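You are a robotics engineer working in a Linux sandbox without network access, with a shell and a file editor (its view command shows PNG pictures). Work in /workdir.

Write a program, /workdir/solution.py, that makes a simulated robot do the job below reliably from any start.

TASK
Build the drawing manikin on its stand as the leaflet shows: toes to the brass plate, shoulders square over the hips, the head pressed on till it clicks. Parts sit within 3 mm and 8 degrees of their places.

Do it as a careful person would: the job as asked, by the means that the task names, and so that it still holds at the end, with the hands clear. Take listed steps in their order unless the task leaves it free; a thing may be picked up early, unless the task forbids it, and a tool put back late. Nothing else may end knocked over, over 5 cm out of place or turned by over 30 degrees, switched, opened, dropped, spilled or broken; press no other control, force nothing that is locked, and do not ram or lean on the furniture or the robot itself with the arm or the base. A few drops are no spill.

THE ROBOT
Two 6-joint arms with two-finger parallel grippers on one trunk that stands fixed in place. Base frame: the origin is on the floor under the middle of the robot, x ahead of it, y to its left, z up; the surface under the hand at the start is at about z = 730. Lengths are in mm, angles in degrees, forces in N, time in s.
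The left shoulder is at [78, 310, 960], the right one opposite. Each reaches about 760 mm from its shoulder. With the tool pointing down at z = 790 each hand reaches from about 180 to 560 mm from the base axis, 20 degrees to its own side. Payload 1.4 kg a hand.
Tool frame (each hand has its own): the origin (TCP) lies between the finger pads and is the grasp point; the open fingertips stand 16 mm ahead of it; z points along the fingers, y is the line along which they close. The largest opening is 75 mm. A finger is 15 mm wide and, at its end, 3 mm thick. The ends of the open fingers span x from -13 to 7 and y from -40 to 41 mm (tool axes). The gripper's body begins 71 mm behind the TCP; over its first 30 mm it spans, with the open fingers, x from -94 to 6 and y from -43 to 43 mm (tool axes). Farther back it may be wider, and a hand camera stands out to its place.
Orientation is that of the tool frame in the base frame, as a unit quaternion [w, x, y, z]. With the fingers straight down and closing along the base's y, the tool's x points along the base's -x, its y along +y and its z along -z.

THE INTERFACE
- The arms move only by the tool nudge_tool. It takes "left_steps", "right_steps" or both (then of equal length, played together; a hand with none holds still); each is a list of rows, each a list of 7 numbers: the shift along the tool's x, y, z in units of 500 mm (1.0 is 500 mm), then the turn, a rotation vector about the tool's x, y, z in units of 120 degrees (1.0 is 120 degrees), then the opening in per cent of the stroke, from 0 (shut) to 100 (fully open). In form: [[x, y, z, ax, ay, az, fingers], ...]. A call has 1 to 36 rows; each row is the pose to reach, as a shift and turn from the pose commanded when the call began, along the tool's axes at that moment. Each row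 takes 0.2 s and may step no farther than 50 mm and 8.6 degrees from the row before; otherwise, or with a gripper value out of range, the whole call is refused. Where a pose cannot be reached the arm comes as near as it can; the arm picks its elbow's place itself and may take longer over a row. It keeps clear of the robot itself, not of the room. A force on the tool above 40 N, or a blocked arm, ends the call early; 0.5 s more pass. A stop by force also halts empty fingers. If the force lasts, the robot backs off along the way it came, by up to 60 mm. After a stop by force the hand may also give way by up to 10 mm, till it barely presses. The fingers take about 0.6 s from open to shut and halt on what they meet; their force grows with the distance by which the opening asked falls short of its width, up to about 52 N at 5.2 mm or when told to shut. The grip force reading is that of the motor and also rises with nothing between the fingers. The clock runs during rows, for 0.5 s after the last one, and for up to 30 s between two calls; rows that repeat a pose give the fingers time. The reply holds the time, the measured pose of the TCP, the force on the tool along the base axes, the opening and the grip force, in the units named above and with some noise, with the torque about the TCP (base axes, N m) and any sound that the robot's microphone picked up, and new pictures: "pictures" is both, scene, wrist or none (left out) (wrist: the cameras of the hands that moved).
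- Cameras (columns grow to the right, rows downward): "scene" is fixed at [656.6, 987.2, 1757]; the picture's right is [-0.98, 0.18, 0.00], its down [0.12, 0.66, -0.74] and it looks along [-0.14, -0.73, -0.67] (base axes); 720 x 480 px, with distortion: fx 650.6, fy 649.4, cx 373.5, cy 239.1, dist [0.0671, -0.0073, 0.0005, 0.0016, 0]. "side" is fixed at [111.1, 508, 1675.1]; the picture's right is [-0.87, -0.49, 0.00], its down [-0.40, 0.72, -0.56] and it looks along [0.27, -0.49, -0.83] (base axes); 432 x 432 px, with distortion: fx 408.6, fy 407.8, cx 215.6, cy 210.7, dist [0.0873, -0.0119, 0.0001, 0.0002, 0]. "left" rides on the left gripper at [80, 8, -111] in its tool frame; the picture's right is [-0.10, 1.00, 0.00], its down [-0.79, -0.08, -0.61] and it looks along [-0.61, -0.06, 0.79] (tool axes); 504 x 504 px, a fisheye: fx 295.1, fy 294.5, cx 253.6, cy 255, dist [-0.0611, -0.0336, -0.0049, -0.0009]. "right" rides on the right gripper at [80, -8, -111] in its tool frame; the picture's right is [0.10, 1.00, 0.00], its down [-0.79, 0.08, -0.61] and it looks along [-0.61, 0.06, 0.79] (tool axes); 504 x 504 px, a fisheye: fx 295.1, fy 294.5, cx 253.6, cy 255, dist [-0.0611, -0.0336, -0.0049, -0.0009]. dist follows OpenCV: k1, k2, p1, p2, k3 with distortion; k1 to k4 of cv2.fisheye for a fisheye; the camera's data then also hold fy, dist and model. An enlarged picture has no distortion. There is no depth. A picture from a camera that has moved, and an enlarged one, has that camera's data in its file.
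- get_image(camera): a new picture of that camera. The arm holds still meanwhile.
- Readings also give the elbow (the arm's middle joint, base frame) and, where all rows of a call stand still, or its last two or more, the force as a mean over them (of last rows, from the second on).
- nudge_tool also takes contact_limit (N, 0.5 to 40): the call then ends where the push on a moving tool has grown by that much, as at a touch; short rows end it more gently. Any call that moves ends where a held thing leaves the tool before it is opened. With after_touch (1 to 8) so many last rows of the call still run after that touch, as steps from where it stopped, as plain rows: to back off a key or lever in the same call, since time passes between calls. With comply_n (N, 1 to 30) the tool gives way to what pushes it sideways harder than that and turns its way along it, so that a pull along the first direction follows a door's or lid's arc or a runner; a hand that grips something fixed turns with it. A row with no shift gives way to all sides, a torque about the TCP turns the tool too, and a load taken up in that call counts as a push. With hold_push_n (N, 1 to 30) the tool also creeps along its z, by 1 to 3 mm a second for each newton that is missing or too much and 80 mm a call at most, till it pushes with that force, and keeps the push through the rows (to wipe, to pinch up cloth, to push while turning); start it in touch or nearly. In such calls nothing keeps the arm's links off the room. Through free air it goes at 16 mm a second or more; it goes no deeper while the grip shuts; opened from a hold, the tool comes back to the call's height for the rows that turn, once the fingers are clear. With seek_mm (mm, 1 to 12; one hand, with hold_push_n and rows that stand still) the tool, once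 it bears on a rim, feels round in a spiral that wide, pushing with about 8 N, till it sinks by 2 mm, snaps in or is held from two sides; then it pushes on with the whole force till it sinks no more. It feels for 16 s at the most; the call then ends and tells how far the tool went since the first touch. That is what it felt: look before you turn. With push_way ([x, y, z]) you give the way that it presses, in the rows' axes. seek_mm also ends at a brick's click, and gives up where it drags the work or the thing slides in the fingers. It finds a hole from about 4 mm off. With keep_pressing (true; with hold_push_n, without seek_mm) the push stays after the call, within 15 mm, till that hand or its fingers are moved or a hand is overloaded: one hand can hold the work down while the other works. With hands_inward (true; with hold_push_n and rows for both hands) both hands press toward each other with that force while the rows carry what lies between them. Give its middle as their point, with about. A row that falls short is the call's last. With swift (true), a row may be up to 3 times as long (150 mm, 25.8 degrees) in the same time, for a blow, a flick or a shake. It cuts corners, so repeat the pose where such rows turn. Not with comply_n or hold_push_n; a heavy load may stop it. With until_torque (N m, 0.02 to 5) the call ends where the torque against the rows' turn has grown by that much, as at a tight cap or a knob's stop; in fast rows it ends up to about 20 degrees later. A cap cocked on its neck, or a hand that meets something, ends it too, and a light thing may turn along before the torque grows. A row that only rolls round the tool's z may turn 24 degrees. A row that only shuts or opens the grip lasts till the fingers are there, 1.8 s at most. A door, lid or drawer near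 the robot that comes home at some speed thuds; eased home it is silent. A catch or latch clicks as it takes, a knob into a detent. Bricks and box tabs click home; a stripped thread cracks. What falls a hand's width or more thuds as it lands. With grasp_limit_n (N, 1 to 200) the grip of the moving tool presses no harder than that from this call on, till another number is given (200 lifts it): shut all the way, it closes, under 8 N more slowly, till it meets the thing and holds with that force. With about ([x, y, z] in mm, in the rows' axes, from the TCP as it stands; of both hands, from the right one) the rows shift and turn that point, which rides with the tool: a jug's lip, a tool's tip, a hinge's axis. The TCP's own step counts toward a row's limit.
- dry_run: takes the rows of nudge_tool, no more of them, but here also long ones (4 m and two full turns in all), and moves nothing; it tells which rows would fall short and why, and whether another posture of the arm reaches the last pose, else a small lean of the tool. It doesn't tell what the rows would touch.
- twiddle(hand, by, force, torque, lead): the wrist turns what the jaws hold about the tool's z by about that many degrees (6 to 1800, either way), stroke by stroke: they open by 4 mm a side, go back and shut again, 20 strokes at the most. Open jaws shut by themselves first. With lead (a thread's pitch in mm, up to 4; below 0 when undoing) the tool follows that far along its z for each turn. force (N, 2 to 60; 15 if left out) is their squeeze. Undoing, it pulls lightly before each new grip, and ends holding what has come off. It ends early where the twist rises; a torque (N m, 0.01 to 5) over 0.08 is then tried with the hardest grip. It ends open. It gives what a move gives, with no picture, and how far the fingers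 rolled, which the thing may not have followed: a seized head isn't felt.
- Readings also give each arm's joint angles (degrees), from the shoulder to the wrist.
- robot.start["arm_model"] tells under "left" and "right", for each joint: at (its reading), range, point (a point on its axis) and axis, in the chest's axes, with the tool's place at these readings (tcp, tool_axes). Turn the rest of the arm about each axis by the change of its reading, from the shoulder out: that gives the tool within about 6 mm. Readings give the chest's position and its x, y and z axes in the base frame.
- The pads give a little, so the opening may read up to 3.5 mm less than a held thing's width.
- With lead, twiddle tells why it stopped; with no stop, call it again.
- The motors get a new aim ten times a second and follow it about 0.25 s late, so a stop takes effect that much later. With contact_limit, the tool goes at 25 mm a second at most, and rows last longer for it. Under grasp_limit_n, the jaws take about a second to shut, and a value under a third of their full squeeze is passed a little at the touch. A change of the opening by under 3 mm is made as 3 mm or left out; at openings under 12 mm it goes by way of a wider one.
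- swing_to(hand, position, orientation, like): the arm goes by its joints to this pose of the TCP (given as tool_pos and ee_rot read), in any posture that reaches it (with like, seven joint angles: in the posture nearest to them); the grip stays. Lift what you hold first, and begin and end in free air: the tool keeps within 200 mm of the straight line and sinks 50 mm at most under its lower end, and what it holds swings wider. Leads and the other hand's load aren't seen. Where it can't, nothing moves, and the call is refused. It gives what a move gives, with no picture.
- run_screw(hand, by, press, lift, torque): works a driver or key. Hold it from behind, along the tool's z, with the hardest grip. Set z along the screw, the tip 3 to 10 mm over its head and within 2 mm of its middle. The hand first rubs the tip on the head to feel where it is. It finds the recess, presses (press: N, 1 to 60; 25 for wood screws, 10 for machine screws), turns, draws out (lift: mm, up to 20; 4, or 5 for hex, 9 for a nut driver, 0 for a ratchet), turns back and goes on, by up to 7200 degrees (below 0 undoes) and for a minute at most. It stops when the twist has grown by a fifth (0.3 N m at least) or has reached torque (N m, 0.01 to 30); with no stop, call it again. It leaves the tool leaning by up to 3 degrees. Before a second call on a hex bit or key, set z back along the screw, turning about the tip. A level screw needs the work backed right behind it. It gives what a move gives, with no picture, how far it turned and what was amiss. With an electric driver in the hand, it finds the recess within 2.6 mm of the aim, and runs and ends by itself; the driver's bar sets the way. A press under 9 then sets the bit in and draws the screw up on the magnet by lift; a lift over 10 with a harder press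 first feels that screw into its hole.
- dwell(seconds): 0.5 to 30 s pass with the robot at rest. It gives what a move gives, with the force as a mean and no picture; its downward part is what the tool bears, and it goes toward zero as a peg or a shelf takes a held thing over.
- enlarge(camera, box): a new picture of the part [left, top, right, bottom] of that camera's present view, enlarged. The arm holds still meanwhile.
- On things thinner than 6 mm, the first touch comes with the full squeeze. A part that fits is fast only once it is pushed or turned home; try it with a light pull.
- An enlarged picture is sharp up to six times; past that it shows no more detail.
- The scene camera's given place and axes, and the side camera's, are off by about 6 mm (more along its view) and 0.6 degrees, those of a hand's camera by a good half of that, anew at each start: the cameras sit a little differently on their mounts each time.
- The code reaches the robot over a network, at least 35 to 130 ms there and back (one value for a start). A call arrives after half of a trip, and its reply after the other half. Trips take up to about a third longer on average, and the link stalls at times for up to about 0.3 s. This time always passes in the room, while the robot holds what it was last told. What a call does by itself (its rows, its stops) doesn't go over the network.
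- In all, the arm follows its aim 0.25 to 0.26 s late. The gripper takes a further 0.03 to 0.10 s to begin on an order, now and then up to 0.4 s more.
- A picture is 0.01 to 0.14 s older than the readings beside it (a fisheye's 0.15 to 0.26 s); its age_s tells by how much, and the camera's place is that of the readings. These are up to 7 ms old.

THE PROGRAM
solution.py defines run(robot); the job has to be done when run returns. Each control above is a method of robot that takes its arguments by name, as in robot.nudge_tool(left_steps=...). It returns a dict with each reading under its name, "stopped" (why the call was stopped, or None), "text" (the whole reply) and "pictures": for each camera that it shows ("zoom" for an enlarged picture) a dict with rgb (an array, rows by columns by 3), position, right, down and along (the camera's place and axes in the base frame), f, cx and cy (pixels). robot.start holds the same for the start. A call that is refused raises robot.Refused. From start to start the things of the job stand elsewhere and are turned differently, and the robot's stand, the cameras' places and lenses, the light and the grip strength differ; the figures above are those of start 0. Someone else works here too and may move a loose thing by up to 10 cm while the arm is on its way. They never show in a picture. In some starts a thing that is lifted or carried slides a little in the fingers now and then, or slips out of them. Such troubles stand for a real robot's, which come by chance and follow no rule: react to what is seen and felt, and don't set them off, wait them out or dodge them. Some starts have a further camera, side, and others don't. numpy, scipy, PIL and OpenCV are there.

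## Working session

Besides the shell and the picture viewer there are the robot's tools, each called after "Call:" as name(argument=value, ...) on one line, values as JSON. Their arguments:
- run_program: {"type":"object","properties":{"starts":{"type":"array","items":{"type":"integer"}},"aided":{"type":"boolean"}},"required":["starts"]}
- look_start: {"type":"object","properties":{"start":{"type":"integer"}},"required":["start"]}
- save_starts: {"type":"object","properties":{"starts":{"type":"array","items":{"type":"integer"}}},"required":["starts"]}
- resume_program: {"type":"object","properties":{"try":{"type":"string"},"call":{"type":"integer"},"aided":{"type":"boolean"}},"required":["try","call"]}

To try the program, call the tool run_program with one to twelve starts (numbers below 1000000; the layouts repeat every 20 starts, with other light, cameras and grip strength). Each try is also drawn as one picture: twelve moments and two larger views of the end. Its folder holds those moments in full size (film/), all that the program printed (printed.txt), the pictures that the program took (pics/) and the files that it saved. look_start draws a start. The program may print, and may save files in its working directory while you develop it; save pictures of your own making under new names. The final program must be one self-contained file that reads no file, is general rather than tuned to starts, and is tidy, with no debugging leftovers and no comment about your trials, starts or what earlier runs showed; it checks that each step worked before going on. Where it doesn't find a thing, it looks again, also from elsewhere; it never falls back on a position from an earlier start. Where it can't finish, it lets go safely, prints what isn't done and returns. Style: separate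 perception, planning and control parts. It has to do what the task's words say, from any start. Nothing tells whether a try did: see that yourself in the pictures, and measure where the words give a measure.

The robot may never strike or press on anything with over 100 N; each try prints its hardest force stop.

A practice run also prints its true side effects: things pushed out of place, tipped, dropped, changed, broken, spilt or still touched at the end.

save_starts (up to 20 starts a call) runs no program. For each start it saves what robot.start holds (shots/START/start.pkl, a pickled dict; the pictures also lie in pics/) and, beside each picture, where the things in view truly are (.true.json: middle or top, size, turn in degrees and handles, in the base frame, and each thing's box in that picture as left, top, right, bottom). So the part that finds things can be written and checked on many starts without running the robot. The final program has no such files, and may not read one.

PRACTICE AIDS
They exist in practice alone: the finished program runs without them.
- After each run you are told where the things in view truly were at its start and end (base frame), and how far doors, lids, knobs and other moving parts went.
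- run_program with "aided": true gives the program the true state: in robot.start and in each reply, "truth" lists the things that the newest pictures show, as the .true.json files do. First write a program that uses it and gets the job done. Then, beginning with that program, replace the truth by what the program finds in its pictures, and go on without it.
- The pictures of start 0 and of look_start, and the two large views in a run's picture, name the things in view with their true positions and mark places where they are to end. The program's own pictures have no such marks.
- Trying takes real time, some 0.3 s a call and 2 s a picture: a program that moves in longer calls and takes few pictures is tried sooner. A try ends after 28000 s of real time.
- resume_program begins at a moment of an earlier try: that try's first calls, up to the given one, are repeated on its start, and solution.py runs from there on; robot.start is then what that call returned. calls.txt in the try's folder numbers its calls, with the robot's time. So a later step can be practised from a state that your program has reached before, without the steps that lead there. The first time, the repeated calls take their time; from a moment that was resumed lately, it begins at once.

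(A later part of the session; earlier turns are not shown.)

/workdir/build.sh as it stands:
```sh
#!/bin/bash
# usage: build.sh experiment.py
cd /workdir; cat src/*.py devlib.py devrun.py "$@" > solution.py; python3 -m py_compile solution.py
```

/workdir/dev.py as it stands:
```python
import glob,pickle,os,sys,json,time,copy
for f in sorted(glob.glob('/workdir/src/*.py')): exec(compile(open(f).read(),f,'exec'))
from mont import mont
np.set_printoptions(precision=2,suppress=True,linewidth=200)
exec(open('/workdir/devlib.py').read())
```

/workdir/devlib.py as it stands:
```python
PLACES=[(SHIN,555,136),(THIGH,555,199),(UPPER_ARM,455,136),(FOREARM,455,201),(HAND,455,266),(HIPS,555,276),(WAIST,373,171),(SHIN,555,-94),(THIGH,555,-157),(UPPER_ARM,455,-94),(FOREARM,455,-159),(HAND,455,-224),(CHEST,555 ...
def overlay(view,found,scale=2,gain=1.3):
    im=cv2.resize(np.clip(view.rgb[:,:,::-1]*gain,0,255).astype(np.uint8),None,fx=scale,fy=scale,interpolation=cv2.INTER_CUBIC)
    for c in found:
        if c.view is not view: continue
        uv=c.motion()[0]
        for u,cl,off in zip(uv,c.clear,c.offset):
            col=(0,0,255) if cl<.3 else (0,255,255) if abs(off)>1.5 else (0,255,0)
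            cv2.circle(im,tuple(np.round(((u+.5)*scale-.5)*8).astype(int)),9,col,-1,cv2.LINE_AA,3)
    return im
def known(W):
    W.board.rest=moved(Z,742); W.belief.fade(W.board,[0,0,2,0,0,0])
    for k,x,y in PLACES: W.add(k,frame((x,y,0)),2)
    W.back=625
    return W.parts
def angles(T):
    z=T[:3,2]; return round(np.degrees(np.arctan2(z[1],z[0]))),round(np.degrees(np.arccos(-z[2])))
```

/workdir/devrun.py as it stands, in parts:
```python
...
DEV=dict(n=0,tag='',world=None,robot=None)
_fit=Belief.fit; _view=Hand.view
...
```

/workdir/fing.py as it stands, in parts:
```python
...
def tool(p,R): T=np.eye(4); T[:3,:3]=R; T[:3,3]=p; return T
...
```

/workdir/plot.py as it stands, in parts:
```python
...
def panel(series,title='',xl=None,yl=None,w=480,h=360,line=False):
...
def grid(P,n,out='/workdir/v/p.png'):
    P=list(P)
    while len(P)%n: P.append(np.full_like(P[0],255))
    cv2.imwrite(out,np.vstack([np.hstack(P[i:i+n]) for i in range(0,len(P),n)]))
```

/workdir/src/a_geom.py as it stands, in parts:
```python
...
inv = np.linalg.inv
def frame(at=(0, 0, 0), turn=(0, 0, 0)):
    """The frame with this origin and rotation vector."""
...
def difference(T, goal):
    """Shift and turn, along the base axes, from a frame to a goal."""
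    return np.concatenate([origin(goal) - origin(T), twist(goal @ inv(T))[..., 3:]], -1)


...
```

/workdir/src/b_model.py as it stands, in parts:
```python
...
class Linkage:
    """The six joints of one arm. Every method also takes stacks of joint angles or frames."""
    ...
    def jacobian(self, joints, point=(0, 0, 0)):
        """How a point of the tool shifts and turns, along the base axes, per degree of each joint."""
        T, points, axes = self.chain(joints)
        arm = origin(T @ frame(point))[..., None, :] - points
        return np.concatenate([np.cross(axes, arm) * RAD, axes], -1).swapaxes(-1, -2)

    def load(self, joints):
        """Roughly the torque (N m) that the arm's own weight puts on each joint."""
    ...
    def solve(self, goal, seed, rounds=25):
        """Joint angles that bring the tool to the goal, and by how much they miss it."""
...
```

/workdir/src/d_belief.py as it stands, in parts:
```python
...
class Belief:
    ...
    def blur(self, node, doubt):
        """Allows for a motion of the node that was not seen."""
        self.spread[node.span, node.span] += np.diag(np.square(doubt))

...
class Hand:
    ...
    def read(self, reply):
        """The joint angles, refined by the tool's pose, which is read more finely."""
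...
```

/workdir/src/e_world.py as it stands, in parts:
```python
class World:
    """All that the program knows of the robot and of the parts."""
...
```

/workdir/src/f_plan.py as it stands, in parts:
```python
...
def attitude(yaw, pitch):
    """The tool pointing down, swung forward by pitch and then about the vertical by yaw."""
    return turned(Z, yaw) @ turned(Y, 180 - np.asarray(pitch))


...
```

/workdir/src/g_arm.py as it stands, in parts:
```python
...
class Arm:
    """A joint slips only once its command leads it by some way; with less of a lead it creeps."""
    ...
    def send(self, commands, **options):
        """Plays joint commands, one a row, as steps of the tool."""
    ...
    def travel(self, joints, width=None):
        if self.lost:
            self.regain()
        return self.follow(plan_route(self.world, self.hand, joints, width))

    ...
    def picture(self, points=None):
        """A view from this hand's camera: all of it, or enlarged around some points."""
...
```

```bash
cd /workdir && ls runs runs/011* runs/010* && cat runs/010*/printed.txt | cut -c1-260 | head -120; python3 -c "
import json;print(json.dumps(json.load(open('shots/1/pics/000_scene.true.json')))[:3500])"
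```

```text
runs:
002_start1
003_start1
004_start1
004_start2
005_start1
006_start1
006_start2
007_start1
008_start1
008_start2
009_start1
010_start1
011_start1

runs/010_start1:
calls.txt
d
film
film.png
pics
printed.txt
solution.py

runs/011_start1:
L.pkl
calls.txt
film
film.png
pics
printed.txt
solution.py
   fit 1 t=None {'f': 1.0}
   fit 2 t=None {'f': 0.77}
   KEYS nudge_tool ['stopped', 'text', 'time_s', 'chest position', 'chest axes', 'head pan, tilt', 'truth', 'pictures'] True True
   KEYS get_image ['stopped', 'text', 'taken', 'truth', 'pictures'] False False
   fit 3 t=3.3 {'shin': 0.96, 'thigh': 0.94, 'upper arm': 0.83, 'forearm': 0.38, 'hand': 0.85, 'hips': 1.0, 'waist': 0.65, 'chest': 0.8, 'stand': 0.96, 'f': 0.98}
   fit 4 t=7.1 {'shin': 0.82, 'thigh': 1.0, 'upper arm': 0.85, 'hips': 0.45, 'forearm': 0.75, 'hand': 0.85, 'chest': 0.9, 'head': 0.9, 'stand': 0.86, 'f': 0.95}
shin left (0, 50) (0, 50) t 7.1
   fit 5 t=18.1 {'shin': 0.94, 'thigh': 0.4, 'upper arm': 1.0, 'forearm': 0.35, 'hips': 0.96, 'stand': 0.93}
   KEYS enlarge ['stopped', 'text', '1.86 times; it has an f, cx and cy of its own', 'truth', 'pictures'] False False
   fit 6 t=18.1 {'shin': 0.94, 'thigh': 0.89, 'upper arm': 0.87, 'stand': 0.9}
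   fit 7 t=22.5 {'shin': 0.98, 'thigh': 0.9, 'upper arm': 0.82, 'stand': 0.83}
 at pick [ 3.61  2.69 -0.53  0.03  0.21  0.25] [([544.0, 136.0, 792.0], -90.0, 0), ([544.0, -94.0, 792.0], -90.0, 0)]
 crept [ 0.36  1.2   0.85  0.14 -0.16  0.18] 111.3
 width 21.1 15.8
   fit 8 t=116.6 {'shin': 0.96, 'thigh': 0.95, 'stand': 1.0}
 in hand [-2.76 -0.16  0.4   0.56  1.73  0.25] [0.52 0.14 0.11 0.09 0.48 0.19] 21.1 [([544.0, 135.0, 829.0], -90.0, 1), ([544.0, -94.0, 792.0], -90.0, 0)]
   fit 9 t=122.6 {'thigh': 0.7, 'upper arm': 0.92, 'forearm': 0.05, 'hand': 0.35, 'waist': 0.6, 'shin': 0.84, 'head': 0.6, 'stand': 0.79, 'f': 0.91}
   fit 10 t=126.1 {'shin': 0.87, 'thigh': 0.94, 'upper arm': 0.94, 'forearm': 1.0, 'hand': 0.74, 'hips': 0.87, 'waist': 1.0, 'chest': 0.95, 'stand': 0.86}
  hover [-3.11  0.86 27.4   0.62 -2.18 -0.89] +- [0.11 0.13 0.1  0.14 0.14 0.27] inhand [-0.77 -0.37  0.31  0.4  -0.92  0.06] par [-0.38  0.37  0.08  0.02  0.04  0.05] F [-1.0, 1.6, -1.8] [([504.0, 39.0, 841.0], -90.0, 2), ([544.0, -94.0, 792.0], -90.0, 0)]
   fit 11 t=129.2 {'shin': 0.86, 'thigh': 0.92, 'upper arm': 0.94, 'forearm': 1.0, 'hand': 0.8, 'hips': 0.2, 'waist': 0.97, 'chest': 0.96, 'stand': 0.86}
  near [-0.36 -1.51 20.96  0.14 -0.25 -0.39] +- [0.09 0.13 0.09 0.14 0.13 0.27] inhand [-0.83 -0.29  0.36  0.45 -1.02 -0.29] par [-0.4   0.35  0.17 -0.    0.03  0.03] F [0.8, -0.9, -0.4] [([509.0, 37.0, 835.0], -90.0, 0), ([544.0, -94.0, 792.0], -90.0, 0)]
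  creep 5.58 285.9
   fit 12 t=285.9 {'shin': 0.86, 'thigh': 0.96, 'upper arm': 0.97, 'forearm': 0.96, 'hand': 0.7, 'hips': 0.15, 'waist': 0.97, 'chest': 0.96, 'stand': 0.86}
  above [ 0.46  0.37 20.88  0.23  0.   -0.16] +- [0.09 0.13 0.09 0.13 0.14 0.27] inhand [-0.98 -0.33  0.23  0.47 -0.78 -0.35] par [-0.42  0.37  0.21 -0.01  0.02  0.02] F [1.7, -0.9, -0.8] [([510.0, 39.0, 835.0], -89.0, 0), ([544.0, -94.0, 792.0], -90.0, 0)]
  creep 3.07 439.5
   fit 13 t=439.5 {'shin': 0.88, 'thigh': 0.94, 'upper arm': 0.96, 'forearm': 1.0, 'hand': 0.7, 'waist': 1.0, 'chest': 0.92, 'stand': 0.84}
  above [ 0.   -0.05 18.75  0.3   0.46  0.05] +- [0.09 0.13 0.09 0.13 0.13 0.26] inhand [-1.28 -0.41  0.13  0.44 -0.46 -0.13] par [-0.41  0.38  0.24 -0.02  0.02  0.01] F [0.6, 0.1, -0.2] [([510.0, 38.0, 833.0], -89.0, 1), ([544.0, -94.0, 792.0], -90.0, 0)]
  creep 8.67 592.0
   fit 14 t=592.0 {'shin': 0.88, 'thigh': 0.92, 'upper arm': 0.96, 'forearm': 1.0, 'hand': 0.66, 'waist': 1.0, 'chest': 0.93, 'stand': 0.85}
  engaged [-0.2  -1.26 18.74  0.21  0.83  0.37] +- [0.09 0.13 0.09 0.14 0.13 0.25] inhand [-1.58 -0.47  0.21  0.4  -0.17  0.25] par [-0.39  0.37  0.26 -0.03  0.01  0.01] F [-1.2, 0.3, -1.2] [([510.0, 37.0, 833.0], -89.0, 1), ([544.0, -94.0, 792.0], -90.0, 0)]
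   fit 15 t=594.1 {'shin': 0.86, 'thigh': 0.94, 'upper arm': 0.95, 'forearm': 0.5, 'hand': 0.84, 'hips': 0.25, 'waist': 0.97, 'stand': 0.87}
  released [ 0.2   0.45  7.65  3.97 -2.73  3.21] [([507.0, 35.0, 821.0], -86.0, 5), ([544.0, -94.0, 792.0], -90.0, 0)]
[[ 0.5   1.45  1.02  1.43  1.05  0.9 ]
 [-0.5  -2.03 -1.42 -1.65 -1.02 -0.9 ]]
shin right (75, 40) (75, 40) t 607.0
   fit 16 t=619.2 {'shin': 0.79, 'thigh': 0.9, 'upper arm': 0.97, 'forearm': 0.87, 'hand': 0.29, 'waist': 0.7, 'head': 0.45, 'stand': 0.78}
   fit 17 t=619.2 {'shin': 0.91, 'thigh': 0.72, 'upper arm': 0.99, 'stand': 0.9}
   fit 18 t=623.5 {'shin': 0.86, 'thigh': 0.78, 'upper arm': 0.99, 'forearm': 0.2, 'hand': 0.45, 'stand': 0.87}
 at pick [-1.29 -1.79  0.26  0.28 -0.29  0.  ] [([507.0, 35.0, 821.0], -86.0, 5), ([544.0, -94.0, 792.0], -90.0, 0)]
 crept [ 4.44  0.39  4.77 -0.12  0.13  0.44] 780.6
 width 20.7 15.9
   fit 19 t=785.9 {'shin': 0.69, 'thigh': 0.85, 'upper arm': 0.97, 'forearm': 0.45, 'hand': 0.6, 'hips': 0.62, 'stand': 0.88}
 in hand [ 0.04 -0.04  0.3   0.44  0.48  1.9 ] [0.13 0.23 0.15 0.52 0.15 0.36] 20.7 [([507.0, 35.0, 821.0], -87.0, 5), ([543.0, -95.0, 831.0], -90.0, 1)]
   fit 20 t=790.4 {'shin': 0.75, 'thigh': 1.0, 'upper arm': 1.0, 'hips': 0.45, 'forearm': 0.98, 'hand': 1.0, 'chest': 0.98, 'head': 0.9, 'stand': 0.91, 'f': 0.9}
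   fit 21 t=793.8 {'shin': 0.94, 'upper arm': 0.35, 'forearm': 0.25, 'hand': 0.35, 'waist': 1.0, 'thigh': 0.7, 'stand': 0.88}
  hover [ 1.77  1.67 37.15 -0.11 -0.69 -0.45] +- [0.12 0.09 0.08 0.09 0.09 0.21] inhand [ 0.02 -0.2   0.28  0.18  0.54  1.  ] par [-0.46  0.44  0.3  -0.01  0.02 -0.06] F [-0.4, -0.3, 0.4] [([507.0, 35.0, 821.0], -87.0, 5), ([510.0, 5.0, 851.0], -91.0, 1)]
   fit 22 t=797.0 {'shin': 0.88, 'upper arm': 0.65, 'forearm': 0.25, 'hand': 0.4, 'waist': 1.0, 'stand': 0.86}
  near [ 2.03  0.33 22.28  0.15 -0.45 -0.54] +- [0.12 0.09 0.07 0.08 0.09 0.19] inhand [-0.   -0.49  0.41  0.16  0.51  0.59] par [-0.5   0.45  0.3  -0.01  0.02 -0.06] F [-1.1, -0.6, 0.0] [([507.0, 35.0, 821.0], -87.0, 5), ([511.0, 3.0, 836.0], -91.0, 1)]
  creep 7.36 952.7
   fit 23 t=952.7 {'shin': 0.87, 'upper arm': 0.55, 'forearm': 0.3, 'hand': 0.44, 'waist': 1.0, 'stand': 0.86}
  above [ 0.15 -0.23 22.84  0.01 -0.07 -0.18] +- [0.12 0.09 0.08 0.08 0.09 0.19] inhand [-0.11 -0.5   0.37  0.09  0.64  0.89] par [-0.52  0.49  0.3  -0.01  0.01 -0.08] F [-1.4, 0.2, -1.0] [([507.0, 35.0, 821.0], -87.0, 5), ([509.0, 3.0, 837.0], -90.0, 0)]
  creep 13.29 1104.4
   fit 24 t=1104.4 {'shin': 0.85, 'upper arm': 0.45, 'forearm': 0.3, 'hand': 0.5, 'waist': 1.0, 'stand': 0.86}
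  engaged [ 0.66 -0.07 23.16  0.12  0.12  0.1 ] +- [0.12 0.09 0.08 0.08 0.09 0.21] inhand [-0.23 -0.42  0.33  0.17  0.82  1.1 ] par [-0.51  0.53  0.3  -0.    0.01 -0.09] F [2.1, 0.9, 0.5] [([507.0, 35.0, 821.0], -87.0, 5), ([510.0, 3.0, 837.0], -90.0, 0)]
   fit 25 t=1107.2 {'shin': 0.86, 'upper arm': 0.92, 'forearm': 0.35, 'hand': 0.6, 'waist': 0.97, 'stand': 0.88}
  pushed [ 0.15 -0.21  4.68  0.02  0.08 -0.02] +- [0.1  0.08 0.07 0.07 0.08 0.17] inhand [-0.22 -0.52  0.54  0.12  0.74  0.99] par [-0.52  0.56  0.3  -0.    0.01 -0.11] F [-1.9, -0.5, -0.7] [([507.0, 35.0, 821.0], -87.0, 5), ([509.0, 3.0, 819.0], -90.0, 0)]
   fit 26 t=1109.1 {'shin': 0.79, 'upper arm': 0.98, 'forearm': 0.3, 'hand': 0.65, 'waist': 0.97, 'thigh': 1.0, 'stand': 0.86}
  released [-0.05 -0.21 -0.31 -0.14 -0.2   0.21] [([507.0, 35.0, 821.0], -87.0, 5), ([509.0, 3.0, 814.0], -90.0, 0)]
[[ 0.48  1.45  1.12  1.48  1.05  0.92]
 [-0.5  -1.94 -1.46 -1.58 -1.05 -0.9 ]]
thigh left (-15, 50) (-45, 50) t 1120.4
   fit 27 t=1127.0 {'shin': 0.76, 'thigh': 1.0, 'upper arm': 0.86, 'forearm': 1.0, 'hand': 0.65, 'hips': 0.92, 'stand': 0.78}
   fit 28 t=1127.0 {'thigh': 0.88, 'hips': 0.6}
   fit 29 t=1131.8 {'thigh': 0.92, 'hips': 0.57}
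 at pick [ 3.49  0.96  0.48 -0.14  0.19  0.04] [([555.0, 199.0, 788.0], -90.0, 0), ([555.0, -157.0, 788.0], -90.0, 0)]
 crept [ 1.88  1.55  1.31 -0.12  0.03  0.04] 1288.4
 width 25.2 15.6
   fit 30 t=1293.8 {'thigh': 0.93, 'hips': 0.2}
 in hand [ 1.01  0.01  0.11  1.43 -0.4   0.  ] [0.33 0.14 0.11 0.2  0.58 0.  ] 25.2 [([553.0, 198.0, 826.0], -90.0, 1), ([555.0, -157.0, 788.0], -90.0, 0)]
   fit 31 t=1297.7 {'shin': 0.71, 'upper arm': 1.0, 'forearm': 0.25, 'hand': 0.42, 'hips': 0.82, 'waist': 0.9, 'stand': 0.8, 'f': 0.97}
   fit 32 t=1301.8 {'shin': 0.76, 'thigh': 1.0, 'upper arm': 1.0, 'forearm': 0.7, 'hand': 0.95, 'hips': 0.89, 'chest': 1.0, 'stand': 0.93}
  hover [-3.86  1.43 24.86  0.44  1.98  0.77] +- [0.1  0.13 0.09 0.11 0.11 0.13] inhand [0.27 0.15 0.18 1.75 0.34 0.  ] par [ 0.13  0.46  7.77  3.91 -2.4   3.22] F [-0.8, 1.0, -1.4] [([512.0, 31.0, 928.0], -116.0, 5), ([555.0, -157.0, 788.0], -90.0, 0)]
   fit 33 t=1304.9 {'shin': 0.75, 'thigh': 1.0, 'upper arm': 1.0, 'forearm': 0.65, 'hand': 0.95, 'hips': 0.85, 'chest': 1.0, 'stand': 0.97}
  near [-1.3  -2.28 18.41 -0.09  0.33 -0.35] +- [0.09 0.12 0.09 0.11 0.12 0.13] inhand [0.1  0.21 0.12 1.71 0.38 0.  ] par [ 0.14  0.47  7.76  3.91 -2.4   3.18] F [1.6, -1.1, -0.3] [([512.0, 28.0, 921.0], -118.0, 4), ([555.0, -157.0, 788.0], -90.0, 0)]
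  creep 2.93 1461.0
   fit 34 t=1461.0 {'shin': 0.74, 'thigh': 1.0, 'upper arm': 1.0, 'forearm': 0.65, 'hand': 0.95, 'hips': 0.88, 'chest': 0.97, 'stand': 0.94}
  above [-0.04  0.19 17.9  -0.15  0.4   0.02] +- [0.09 0.12 0.09 0.11 0.1  0.13] inhand [0.09 0.16 0.17 1.63 0.42 0.  ] par [ 0.15  0.48  7.75  3.92 -2.4   3.13] F [0.9, 0.9, -0.3] [([514.0, 29.0, 921.0], -117.0, 4), ([555.0, -157.0, 788.0], -90.0, 0)]
  creep 6.13 1617.9
   fit 35 t=1617.9 {'shin': 0.75, 'thigh': 0.97, 'upper arm': 1.0, 'forearm': 0.65, 'hand': 0.95, 'hips': 0.92, 'chest': 1.0, 'stand': 0.96}
  engaged [ 0.51 -1.3  16.48 -0.16  0.49 -0.08] +- [0.09 0.12 0.09 0.11 0.09 0.13] inhand [0.25 0.1  0.27 1.6  0.36 0.  ] par [ 0.16  0.49  7.74  3.93 -2.39  3.1 ] F [-0.8, -0.2, -0.3] [([514.0, 28.0, 920.0], -117.0, 4), ([555.0, -157.0, 788.0], -90.0, 0)]
   fit 36 t=1619.9 {'shin': 0.75, 'thigh': 1.0, 'upper arm': 1.0, 'hips': 0.86, 'forearm': 0.85, 'hand': 0.8, 'chest': 1.0, 'stand': 0.92}
  released [ 0.47  0.44 -1.21 -0.2   0.6   0.  ] [([516.0, 31.0, 902.0], -119.0, 4), ([555.0, -157.0, 788.0], -90.0, 0)]
[[ 0.5   1.41  1.    1.42  1.05  0.9 ]
 [-0.5  -2.03 -1.41 -1.74 -1.01 -0.9 ]]
thigh right (15, 50) (90, 50) t 1630.8
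   fit 37 t=1639.2 {'shin': 0.77, 'thigh': 1.0, 'hips': 0.35, 'upper arm': 0.82, 'forearm': 0.97, 'hand': 0.6, 'chest': 0.97, 'stand': 0.78}
   fit 38 t=1639.2 {'thigh': 0.81}
   fit 39 t=1643.5 {'thigh': 0.95}
 at pick [ 2.9  -1.03  0.96  0.11  0.39 -0.08] [([516.0, 31.0, 902.0], -119.0, 4), ([555.0, -157.0, 788.0], -90.0, 0)]
 crept [ 1.36  0.07  0.52  0.05  0.25 -0.19] 1690.4
 width 25.2 15.6
   fit 40 t=1695.8 {'thigh': 0.98}
 in hand [ 0.53  0.78  0.43 -0.05  1.14  0.  ] [0.35 0.15 0.1  0.18 0.49 0.  ] 25.2 [([516.0, 32.0, 902.0], -118.0, 4), ([556.0, -157.0, 826.0], -90.0, 0)]
   fit 41 t=1699.9 {'shin': 0.83, 'thigh': 0.96, 'upper arm': 0.9, 'hips': 0.53, 'forearm': 0.75, 'chest': 0.79, 'stand': 0.75, 'f': 0.95}
   fit 42 t=1706.1 {'shin': 0.72, 'thigh': 0.84, 'upper arm': 1.0, 'forearm': 0.4, 'hand': 0.42, 'hips': 1.0, 'waist': 1.0, 'stand': 0.92}
  hover [-0.1  -0.69 34.69 -0.01 -0.95  0.17] +- [0.11 0.14 0.1  0.14 0.15 0.16] inhand [-0.43  0.81 -0.06  0.43  0.46  0.  ] par [ 0.08 -0.29 -0.2   0.19 -0.14  0.52] F [7.5, 1.6, 2.3] [([516.0, 32.0, 902.0], -118.0, 4), ([520.0, 2.0, 929.0], -14.0, 1)]
   fit 43 t=1709.3 {'shin': 0.75, 'thigh': 0.88, 'upper arm': 0.96, 'forearm': 0.4, 'hips': 0.96, 'waist': 1.0, 'stand': 0.93}
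  near [-0.7   2.11 14.59  0.35  0.24  0.09] +- [0.09 0.12 0.09 0.13 0.13 0.15] inhand [-0.33  0.5   0.14  0.34  0.13  0.  ] par [ 0.05 -0.31 -0.2   0.21 -0.13  0.51] F [-2.8, -1.0, -2.2] [([516.0, 32.0, 902.0], -118.0, 4), ([518.0, 3.0, 910.0], -15.0, 0)]
  creep 3.08 1863.4
   fit 44 t=1863.4 {'shin': 0.74, 'thigh': 0.89, 'upper arm': 1.0, 'forearm': 0.4, 'hand': 0.25, 'hips': 0.98, 'waist': 1.0, 'stand': 0.91}
  above [-2.08  1.29 14.1   0.42  0.02 -0.17] +- [0.1  0.12 0.09 0.13 0.13 0.15] inhand [-0.35  0.26  0.42  0.21 -0.44  0.  ] par [ 0.03 -0.31 -0.19  0.25 -0.13  0.55] F [0.3, 1.2, -0.5] [([517.0, 32.0, 902.0], -118.0, 4), ([519.0, 1.0, 910.0], -15.0, 1)]
  creep 0.82 2019.0
   fit 45 t=2019.0 {'shin': 0.73, 'upper arm': 1.0, 'forearm': 0.4, 'hand': 0.38, 'hips': 0.91, 'waist': 1.0, 'thigh': 0.89, 'stand': 0.92}
  above [-0.81 -0.12 16.18 -0.11 -0.21 -0.18] +- [0.1  0.13 0.1  0.13 0.13 0.15] inhand [-0.16 -0.07  0.4  -0.08 -0.46  0.  ] par [ 0.02 -0.33 -0.2   0.25 -0.13  0.56] F [0.6, 0.8, -0.5] [([520.0, 39.0, 896.0], -115.0, 0), ([520.0, 2.0, 912.0], -14.0, 0)]
  creep 4.61 2175.7
   fit 46 t=2175.7 {'shin': 0.71, 'upper arm': 0.96, 'forearm': 0.5, 'hand': 0.45, 'hips': 1.0, 'waist': 1.0, 'thigh': 0.88, 'stand': 0.92}
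  engaged [-0.4  -0.03 14.3  -0.01 -0.35 -0.15] +- [0.1  0.13 0.1  0.13 0.13 0.14] inhand [ 0.02 -0.16  0.24 -0.08 -0.61  0.  ] par [ 0.01 -0.33 -0.21  0.27 -0.13  0.58] F [3.7, 1.6, 0.9] [([520.0, 39.0, 896.0], -115.0, 0), ([520.0, 2.0, 910.0], -14.0, 1)]
   fit 47 t=2177.7 {'shin': 0.71, 'upper arm': 0.96, 'forearm': 0.55, 'hips': 0.97, 'waist': 1.0, 'thigh': 0.88, 'stand': 0.93}
  released [-0.13 -0.19 -0.17 -0.14  0.15  0.  ] [([520.0, 39.0, 896.0], -115.0, 0), ([520.0, 3.0, 896.0], -14.0, 0)]
[[ 0.47  1.43  1.12  1.47  1.03  0.95]
 [-0.5  -2.02 -1.38 -1.58 -1.05 -0.91]]
{"time_s": 0.0, "things": [{"name": "manikin shin", "centre": [544.0, 136.0, 792.0], "size": [22.0, 44.0, 100.0], "yaw": -90.0, "tilt": 0, "foot_top_z": [742.0, 842.0], "box": [320, 207, 332, 243]}, {"name": "manikin thigh", "centre": [555.0, 199.0, 788.0], "size": [27.0, 27.0, 92.0], "yaw": -90.0, "tilt": 0, "foot_top_z": [742.0, 834.0], "box": [294, 209, 307, 235]}, {"name": "manikin upper arm", "centre": [455.0, 136.0, 776.0], "size": [19.0, 19.0, 69.0], "yaw": -90.0, "tilt": 0, "foot_top_z": [742.0, 811.0], "box": [318, 251, 327, 270]}, {"name": "manikin forearm", "centre": [455.0, 201.0, 770.0], "size": [17.0, 17.0, 56.0], "yaw": -90.0, "tilt": 0, "foot_top_z": [742.0, 798.0], "box": [290, 253, 300, 269]}, {"name": "manikin hand", "centre": [455.0, 266.0, 764.0], "size": [21.0, 14.0, 44.0], "yaw": -90.0, "tilt": 0, "foot_top_z": [742.0, 786.0], "box": [261, 255, 272, 268]}, {"name": "manikin shin", "centre": [544.0, -94.0, 792.0], "size": [22.0, 44.0, 100.0], "yaw": -90.0, "tilt": 0, "foot_top_z": [742.0, 842.0], "box": [415, 210, 427, 245]}, {"name": "manikin thigh", "centre": [555.0, -157.0, 788.0], "size": [27.0, 27.0, 92.0], "yaw": -90.0, "tilt": 0, "foot_top_z": [742.0, 834.0], "box": [440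, 213, 454, 239]}, {"name": "manikin upper arm", "centre": [455.0, -94.0, 776.0], "size": [19.0, 19.0, 69.0], "yaw": -90.0, "tilt": 0, "foot_top_z": [742.0, 811.0], "box": [417, 253, 426, 273]}, {"name": "manikin forearm", "centre": [455.0, -159.0, 770.0], "size": [17.0, 17.0, 56.0], "yaw": -90.0, "tilt": 0, "foot_top_z": [742.0, 798.0], "box": [445, 257, 454, 273]}, {"name": "manikin hand", "centre": [455.0, -224.0, 764.0], "size": [21.0, 14.0, 44.0], "yaw": -90.0, "tilt": 0, "foot_top_z": [742.0, 786.0], "box": [474, 261, 484, 274]}, {"name": "manikin hips", "centre": [555.0, 276.0, 777.0], "size": [62.0, 37.0, 70.0], "yaw": -90.0, "tilt": 0, "foot_top_z": [742.0, 812.0], "box": [259, 214, 286, 237]}, {"name": "manikin waist", "centre": [373.0, 171.0, 751.0], "size": [32.0, 32.0, 18.0], "yaw": -90.0, "tilt": 0, "foot_top_z": [742.0, 760.0], "box": [296, 289, 311, 304]}, {"name": "manikin chest", "centre": [555.0, -264.0, 785.0], "size": [104.0, 40.0, 86.0], "yaw": -90.0, "tilt": 0, "foot_top_z": [742.0, 828.0], "box": [483, 220, 495, 242]}, {"name": "manikin head", "centre": [373.0, -129.0, 764.0], "size": [31.0, 31.0, 44.0], "yaw": 180.0, "tilt": 0, "foot_top_z": [742.0, 786.0], "box": [433, 289, 447, 306]}, {"name": "rinsing cup", "centre": [375.0, 441.0, 763.0], "size": [40.0, 40.0, 42.0], "yaw": -90.0, "tilt": 0, "foot_top_z": [742.0, 784.0], "box": [165, 278, 192, 303]}, {"name": "clamp knob", "centre": [365.0, 536.0, 750.0], "size": [28.0, 28.0, 16.0], "yaw": 180.0, "tilt": 0, "foot_top_z": [742.0, 758.0], "box": [132, 289, 144, 303]}]}
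```

View /workdir/start0/pics/000_scene.png

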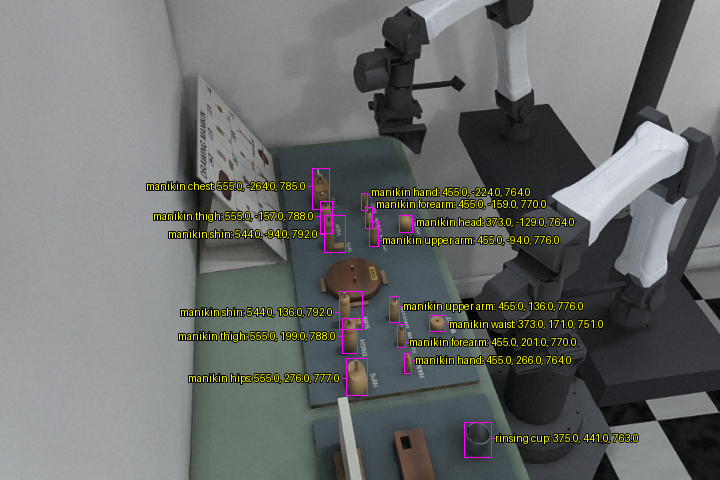

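```bash
cd /workdir && cat plot.py mont.py && python3 - <<'E'
import pickle,numpy as np,json,glob
np.set_printoptions(precision=2,suppress=True,linewidth=200)
L=pickle.load(open('runs/011_start1/L.pkl','rb'))
for k,u,c,d,t in L[:45]: print(k,c,d,round(t,1))
for s in range(0,20):
    st=pickle.load(open(f'shots/{s}/start.pkl','rb'))
    t=json.load(open(f'shots/{s}/pics/000_scene.true.json'))['things']
    print(s,st['chest position'],[x['centre'] for x in t if 'head' in x['name'] or 'hips' in x['name']],list(st['pictures']))
E
```

```text
import numpy as np, cv2
COL=[(200,0,0),(0,0,220),(0,150,0),(0,140,220),(180,0,180),(0,0,0),(160,160,0),(120,120,120)]
def panel(series,title='',xl=None,yl=None,w=480,h=360,line=False):
    im=np.full((h,w,3),255,np.uint8)
    X=np.concatenate([np.asarray(s[0],float) for s in series]);Y=np.concatenate([np.asarray(s[1],float) for s in series])
    xl=xl or (X.min(),X.max()+1e-9); yl=yl or (Y.min(),Y.max()+1e-9)
    fx=lambda x:int(40+(x-xl[0])/(xl[1]-xl[0])*(w-50)); fy=lambda y:int(h-20-(y-yl[0])/(yl[1]-yl[0])*(h-40))
    def ticks(l):
        st=10**np.floor(np.log10((l[1]-l[0])/4)); st*= 5 if (l[1]-l[0])/st>20 else 2 if (l[1]-l[0])/st>10 else 1
        return np.arange(np.ceil(l[0]/st),np.floor(l[1]/st)+1)*st
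    for t in ticks(xl): cv2.line(im,(fx(t),20),(fx(t),h-20),(225,)*3 if abs(t)>1e-9 else (150,)*3); cv2.putText(im,f'{t:g}',(fx(t)-10,h-5),0,.35,(0,0,0))
    for t in ticks(yl): cv2.line(im,(40,fy(t)),(w-10,fy(t)),(225,)*3 if abs(t)>1e-9 else (150,)*3); cv2.putText(im,f'{t:.3g}',(2,fy(t)+3),0,.35,(0,0,0))
    for i,s in enumerate(series):
        pts=[(fx(x),fy(y)) for x,y in zip(s[0],s[1]) if np.isfinite(x+y) and abs(x)<1e6 and abs(y)<1e6]
        for p in pts: cv2.circle(im,p,1 if line or len(pts)>500 else 2,COL[i%8],-1)
        if line:
            for a,b in zip(pts,pts[1:]): cv2.line(im,a,b,COL[i%8],1)
    cv2.putText(im,title,(45,14),0,.45,(0,0,0))
    return im
def grid(P,n,out='/workdir/v/p.png'):
    P=list(P)
    while len(P)%n: P.append(np.full_like(P[0],255))
    cv2.imwrite(out,np.vstack([np.hstack(P[i:i+n]) for i in range(0,len(P),n)]))
import sys,cv2,numpy as np
def mont(ims,out,n=3,h=504,names=None):
    L=[]
    for i,im in enumerate(ims):
        nm=names[i] if names else None
        if isinstance(im,str): nm=im.split('/')[-1]; im=cv2.imread(im)
        s=h/max(im.shape[:2]); im=cv2.resize(im,None,fx=s,fy=s,interpolation=cv2.INTER_AREA if s<1 else cv2.INTER_CUBIC)
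        c=np.zeros((h,h,3),np.uint8); c[:im.shape[0],:im.shape[1]]=im[:h,:h]
        if nm: cv2.putText(c,nm,(3,14),0,0.5,(0,255,255),1)
        L.append(c)
    while len(L)%n: L.append(np.zeros_like(L[0]))
    cv2.imwrite(out,np.vstack([np.hstack(L[i:i+n]) for i in range(0,len(L),n)]))
if __name__=='__main__':
    mont(sys.argv[3:],'/workdir/v/m.png',int(sys.argv[1]),int(sys.argv[2]))
2 [ 0.01  1.22 -1.13  1.34 -0.4  -0.14] [-0.01  0.06 -0.05  0.16 -0.01 -0.06] 0.8
0 [ 0.02  1.15 -1.08  1.18 -0.39 -0.08] [ 0.02  0.04 -0.1   0.02  0.01 -0.02] 6.5
1 [ 0.33 -0.59 -0.08 -1.47  0.53  0.07] [ 0.08 -0.06 -0.09 -0.07  0.03  0.01] 6.6
2 [-0.17  0.68 -0.72 -0.17 -0.77 -0.17] [-0.12  0.05 -0.01 -0.03 -0.02  0.02] 0.8
0 [-0.05  0.62 -0.71 -0.14 -0.75 -0.19] [-0.06  0.02 -0.18  0.06 -0.12 -0.01] 6.6
1 [-0.3  -1.08  0.44 -0.69 -0.03  0.87] [-0.14 -0.11  0.08 -0.08  0.1   0.17] 6.5
2 [ 0.46  0.46 -0.1  -0.71 -0.71  0.85] [ 0.28  0.05 -0.01 -0.17 -0.1   0.22] 0.8
0 [ 0.19  0.42 -0.09 -0.53 -0.62  0.63] [ 0.03  0.02  0.01 -0.01  0.02  0.07] 6.5
1 [ 0.02 -1.56  0.11  0.82  0.24  0.75] [-0.13 -0.15 -0.02  0.1   0.01  0.02] 6.6
2 [-0.46 -0.19 -0.31 -1.36  0.3   0.63] [-0.14  0.04  0.02 -0.08  0.05 -0.07] 0.8
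0 [-0.32 -0.23 -0.33 -1.28  0.24  0.71] [-0.01  0.02 -0.1  -0.    0.05  0.06] 6.5
1 [ 0.09 -1.08  0.67  0.    0.02  0.46] [ 0.16 -0.15  0.66 -0.02 -0.03  0.02] 6.6
2 [-0.35  0.78  0.26  0.85 -0.65  0.54] [-0.15  0.02  0.67 -0.07 -0.06 -0.  ] 0.8
0 [-0.2   0.76 -0.4   0.92 -0.58  0.55] [ 0.03  0.08  0.06 -0.01  0.01  0.12] 6.5
1 [-0.31 -1.68  0.71  1.08  0.79 -0.05] [-0.1  -0.19  1.21  0.09  0.08 -0.11] 6.6
2 [-0.23 -1.93  0.17  0.65  0.7  -0.39] [-0.02 -0.01  0.    0.01  0.   -0.01] 0.8
0 [-0.2  -1.91  0.16  0.64  0.7  -0.39] [-0.03 -0.12  0.12  0.02 -0.    0.02] 6.6
1 [-0.28  0.18  0.58  1.39 -0.73 -0.03] [-0.03  0.11  0.23  0.17 -0.07 -0.03] 6.5
2 [ 0.39 -0.54  0.02 -1.48  0.36  0.75] [ 0.29 -0.04 -0.03 -0.41  0.06  0.09] 0.8
0 [ 0.11 -0.5   0.05 -1.07  0.3   0.66] [-0.01 -0.03  0.05 -0.14 -0.01  0.05] 6.6
1 [ 0.33  1.    0.2  -0.8   0.56 -0.52] [ 0.08  0.12  0.07 -0.13  0.01 -0.14] 6.5
2 [ 0.33 -1.74  0.63 -1.05 -0.26 -0.33] [ 0.04 -0.12 -0.04 -0.15  0.02  0.  ] 0.8
0 [ 0.29 -1.62  0.67 -0.9  -0.28 -0.33] [ 0.06 -0.07  0.12 -0.08 -0.02  0.03] 6.6
1 [ 0.19 -1.36 -0.48 -1.53 -0.5  -0.14] [ 0.04 -0.06 -0.07 -0.49  0.01 -0.01] 6.5
2 [-0.39  0.16 -0.52  0.66  0.32 -0.12] [-0.19  0.02  0.04  0.01  0.   -0.01] 0.8
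0 [-0.21  0.14 -0.56  0.66  0.32 -0.12] [-0.01 -0.01 -0.01  0.    0.   -0.  ] 6.6
1 [ 0.37  0.16  0.59 -0.51  0.09 -0.55] [ 0.25  0.05  0.06 -0.    0.02 -0.03] 6.5
2 [ 0.5  -1.14 -0.84 -1.33 -0.51  0.47] [ 0.02 -0.11  0.   -0.28 -0.02  0.03] 0.8
0 [ 0.47 -1.03 -0.84 -1.04 -0.49  0.45] [ 0.15 -0.05 -0.09 -0.02  0.01 -0.02] 6.6
1 [ 0.2  -1.52 -0.53 -0.27  0.35 -0.08] [ 0.06 -0.16  0.06  0.01  0.06  0.03] 6.6
2 [ 0.09  0.85  0.37 -0.44 -0.11 -0.24] [-0.01  0.13  0.01 -0.03 -0.06 -0.02] 0.7
0 [ 0.1   0.71  0.36 -0.41 -0.05 -0.22] [ 0.07  0.03  0.1  -0.02  0.02  0.01] 6.6
1 [-0.39 -1.27 -0.77 -0.59 -0.39  0.14] [-0.29 -0.15 -0.17 -0.01 -0.04  0.01] 6.6
2 [0.47 0.63 0.54 0.77 0.2  0.75] [ 0.26  0.08  0.05  0.06 -0.    0.01] 0.7
0 [0.22 0.55 0.49 0.71 0.2  0.74] [0.07 0.05 0.02 0.06 0.01 0.09] 6.6
1 [ 0.19 -0.28 -1.3  -0.06 -0.6  -0.66] [ 0.06 -0.06 -0.22  0.01 -0.01 -0.13] 6.6
2 [ 0.01  0.66 -0.74  0.79  0.05 -0.63] [-0.02  0.03  0.02  0.02  0.03 -0.05] 0.7
0 [ 0.02  0.63 -0.76  0.78  0.02 -0.58] [ 0.02  0.02 -0.07  0.03  0.   -0.02] 6.6
1 [ 0.46 -0.61 -0.74  1.03 -0.79  0.42] [ 0.1  -0.09 -0.12  0.54 -0.12  0.11] 6.6
2 [-0.31 -0.64 -0.9   1.02 -0.23  0.85] [-0.24 -0.03 -0.01  0.02  0.08  0.  ] 0.8
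0 [-0.07 -0.62 -0.89  0.99 -0.31  0.85] [ 0.   -0.04 -0.11  0.    0.03  0.1 ] 6.6
1 [ 0.13  0.36 -0.15 -0.61 -0.22  0.79] [ 0.16  0.05  0.07 -0.05 -0.01 -0.  ] 6.6
2 [-0.3   1.34  0.46 -0.45  0.3  -0.21] [-0.14  0.09  0.03 -0.06 -0.02 -0.09] 0.8
0 [-0.15  1.25  0.42 -0.4   0.32 -0.12] [-0.03  0.07  0.    0.02  0.   -0.01] 6.5
1 [-0.12 -0.27 -1.46 -0.04  0.99 -0.39] [-0.04 -0.04 -0.28  0.09  0.11 -0.  ] 6.6
0 [-0.1, -0.0, 959.9] [[555.0, 276.0, 777.0], [373.0, -129.0, 764.0]] ['scene', 'right', 'left', 'side']
1 [-0.0, -0.0, 959.9] [[555.0, 276.0, 777.0], [373.0, -129.0, 764.0]] ['scene', 'right', 'left', 'side']
2 [0.1, 0.0, 959.9] [[555.0, 276.0, 777.0], [373.0, -129.0, 764.0]] ['scene', 'right', 'left', 'side']
3 [-0.2, -0.0, 960.0] [[555.0, 276.0, 777.0], [373.0, -129.0, 764.0]] ['scene', 'right', 'left', 'side']
4 [-0.0, -0.0, 959.9] [[555.0, 276.0, 777.0], [373.0, -129.0, 764.0]] ['scene', 'right', 'left', 'side']
5 [0.0, 0.1, 960.1] [[555.0, 276.0, 777.0], [373.0, -129.0, 764.0]] ['scene', 'right', 'left', 'side']
6 [-0.1, 0.0, 960.0] [[555.0, 276.0, 777.0], [373.0, -129.0, 764.0]] ['scene', 'right', 'left', 'side']
7 [-0.0, -0.1, 959.8] [[555.0, 276.0, 777.0], [373.0, -129.0, 764.0]] ['scene', 'right', 'left', 'side']
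8 [-0.0, 0.1, 960.0] [[555.0, 276.0, 777.0], [373.0, -129.0, 764.0]] ['scene', 'right', 'left', 'side']
9 [0.1, -0.1, 959.8] [[555.0, 276.0, 777.0], [373.0, -129.0, 764.0]] ['scene', 'right', 'left', 'side']
10 [-0.0, -0.1, 959.8] [[555.0, 276.0, 777.0], [373.0, -129.0, 764.0]] ['scene', 'right', 'left', 'side']
11 [-0.1, 0.1, 960.0] [[555.0, 276.0, 777.0], [373.0, -129.0, 764.0]] ['scene', 'right', 'left', 'side']
12 [-0.1, 0.0, 960.0] [[555.0, 276.0, 777.0], [373.0, -129.0, 764.0]] ['scene', 'right', 'left', 'side']
13 [0.1, 0.0, 960.0] [[555.0, 276.0, 777.0], [373.0, -129.0, 764.0]] ['scene', 'right', 'left', 'side']
14 [0.1, 0.0, 960.0] [[555.0, 276.0, 777.0], [373.0, -129.0, 764.0]] ['scene', 'right', 'left', 'side']
15 [-0.1, -0.0, 960.0] [[555.0, 276.0, 777.0], [373.0, -129.0, 764.0]] ['scene', 'right', 'left', 'side']
16 [0.0, 0.0, 960.1] [[555.0, 276.0, 777.0], [373.0, -129.0, 764.0]] ['scene', 'right', 'left', 'side']
17 [-0.2, -0.1, 960.1] [[555.0, 276.0, 777.0], [373.0, -129.0, 764.0]] ['scene', 'right', 'left', 'side']
18 [-0.1, -0.0, 960.0] [[555.0, 276.0, 777.0], [373.0, -129.0, 764.0]] ['scene', 'right', 'left', 'side']
19 [-0.1, 0.1, 960.2] [[555.0, 276.0, 777.0], [373.0, -129.0, 764.0]] ['scene', 'right', 'left', 'side']
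```

```bash
cd /workdir && cat > x3.py <<'E'
def run(robot):
    W=DEV['world']=World(robot.start); B=W.belief; P=known(W); L=[]
    h=W.hands[1]; a=Arm(robot,W,h); stand=P[-1]
    a.travel(h.home); _fit(B,[a.picture()],P+h.fingers)
    a.travel(h.solve(frame((470,-60,880))@attitude(45,55),h.home)[0])
    for _ in range(2): _fit(B,[a.picture()],P)
    for j in range(6):
        q0=h.joints; a.send([q0]*5)
        half=(a.lead[0,j]-a.lead[1,j])/2
        for o in np.array([0,1,2,3,2,1,0,-1,-2,-3,-2,-1,0,1,2,3,0,-3,0])*(.4 if j==0 else .28):
            c=q0+np.eye(6)[j]*o*half
            a.send([c]*3)
            B.blur(h.tool,[1,1,1,.3,.3,.3]); m=_fit(B,[a.picture()],P)
            L.append((j,c,h.joints,inv(stand.pose)@h.tool.pose,stand.pose,a.reply['time_s'],a.reply['right_wrist_force']))
    pickle.dump(L,open('L.pkl','wb'))
E
./build.sh x3.py
```

```text
(no output)
```

Call:
run_program(starts=[1])

```text
start 1: the program ran to its end; ended at 185 s after 239 calls; force stops 0; side effects: none; picture: runs/012_start1/film.png
truly, at the start (base frame, mm): manikin shin middle [544.0, 136.0, 792.0], turned -90.0 degrees; manikin thigh middle [555.0, 199.0, 788.0], turned -90.0 degrees; manikin upper arm middle [455.0, 136.0, 776.0], turned -90.0 degrees; manikin forearm middle [455.0, 201.0, 770.0], turned -90.0 degrees; manikin hand middle [455.0, 266.0, 764.0], turned -90.0 degrees; manikin shin middle [544.0, -94.0, 792.0], turned -90.0 degrees; manikin thigh middle [555.0, -157.0, 788.0], turned -90.0 degrees; manikin upper arm middle [455.0, -94.0, 776.0], turned -90.0 degrees; manikin forearm middle [455.0, -159.0, 770.0], turned -90.0 degrees; manikin hand middle [455.0, -224.0, 764.0], turned -90.0 degrees; manikin hips middle [555.0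, 276.0, 777.0], turned -90.0 degrees; manikin waist middle [373.0, 171.0, 751.0], turned -90.0 degrees; manikin chest middle [555.0, -264.0, 785.0], turned -90.0 degrees; manikin head middle [373.0, -129.0, 764.0], turned 180.0 degrees; rinsing cup middle [375.0, 441.0, 763.0], turned -90.0 degrees; clamp knob middle [365.0, 536.0, 750.0], turned 180.0 degrees
truly, at the end (base frame, mm): manikin shin middle [544.0, 136.0, 792.0], turned -90.0 degrees; manikin thigh middle [555.0, 199.0, 788.0], turned -90.0 degrees; manikin upper arm middle [455.0, 136.0, 776.0], turned -90.0 degrees; manikin forearm middle [455.0, 201.0, 770.0], turned -90.0 degrees; manikin hand middle [455.0, 266.0, 764.0], turned -90.0 degrees; manikin shin middle [544.0, -94.0, 792.0], turned -90.0 degrees; manikin thigh middle [555.0, -157.0, 788.0], turned -90.0 degrees; manikin upper arm middle [455.0, -94.0, 776.0], turned -90.0 degrees; manikin forearm middle [455.0, -159.0, 770.0], turned -90.0 degrees; manikin hand middle [455.0, -224.0, 764.0], turned -90.0 degrees; manikin hips middle [555.0, 276.0, 777.0], turned -90.0 degrees; manikin waist middle [373.0, 171.0, 751.0], turned -90.0 degrees; manikin chest middle [555.0, -264.0, 785.0], turned -90.0 degrees; manikin head middle [373.0, -129.0, 764.0], turned 180.0 degrees; manikin parts board middle [485.0, -99.0, 741.0], turned -90.0 degrees; manikin stand middle [520.0, 21.0, 760.0], turned -90.0 degrees
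```

```bash
cd /workdir && cat > t4.py <<'E'
exec(open('dev.py').read())
from plot import *
L=pickle.load(open('runs/012_start1/L.pkl','rb'))
st=pickle.load(open('shots/1/start.pkl','rb')); K=Linkage(st,'right')
S=L[-1][4]; Pn=[];Pm=[]
for j in range(6):
    R=[l for l in L if l[0]==j]
    c=np.array([l[1][j] for l in R]); q=np.array([l[2] for l in R]); T=np.array([S@l[3] for l in R])
    J=K.jacobian(q[0]); d=difference(T[0],T); w=np.array([1,1,1,3,3,3])
    others=q-q[0]; others[:,j]=0
    r=(d-others@J.T)*w; col=J[:,j]*w
    tr=r@col/(col@col)
    Pn.append(panel([(c-c[0],q[:,j]-q[0,j]),(c-c[0],tr)],f'J{j+1} read(blue) true(red) vs cmd',line=True))
grid(Pn,3)
E
python3 t4.py
```

```text
(no output)
```

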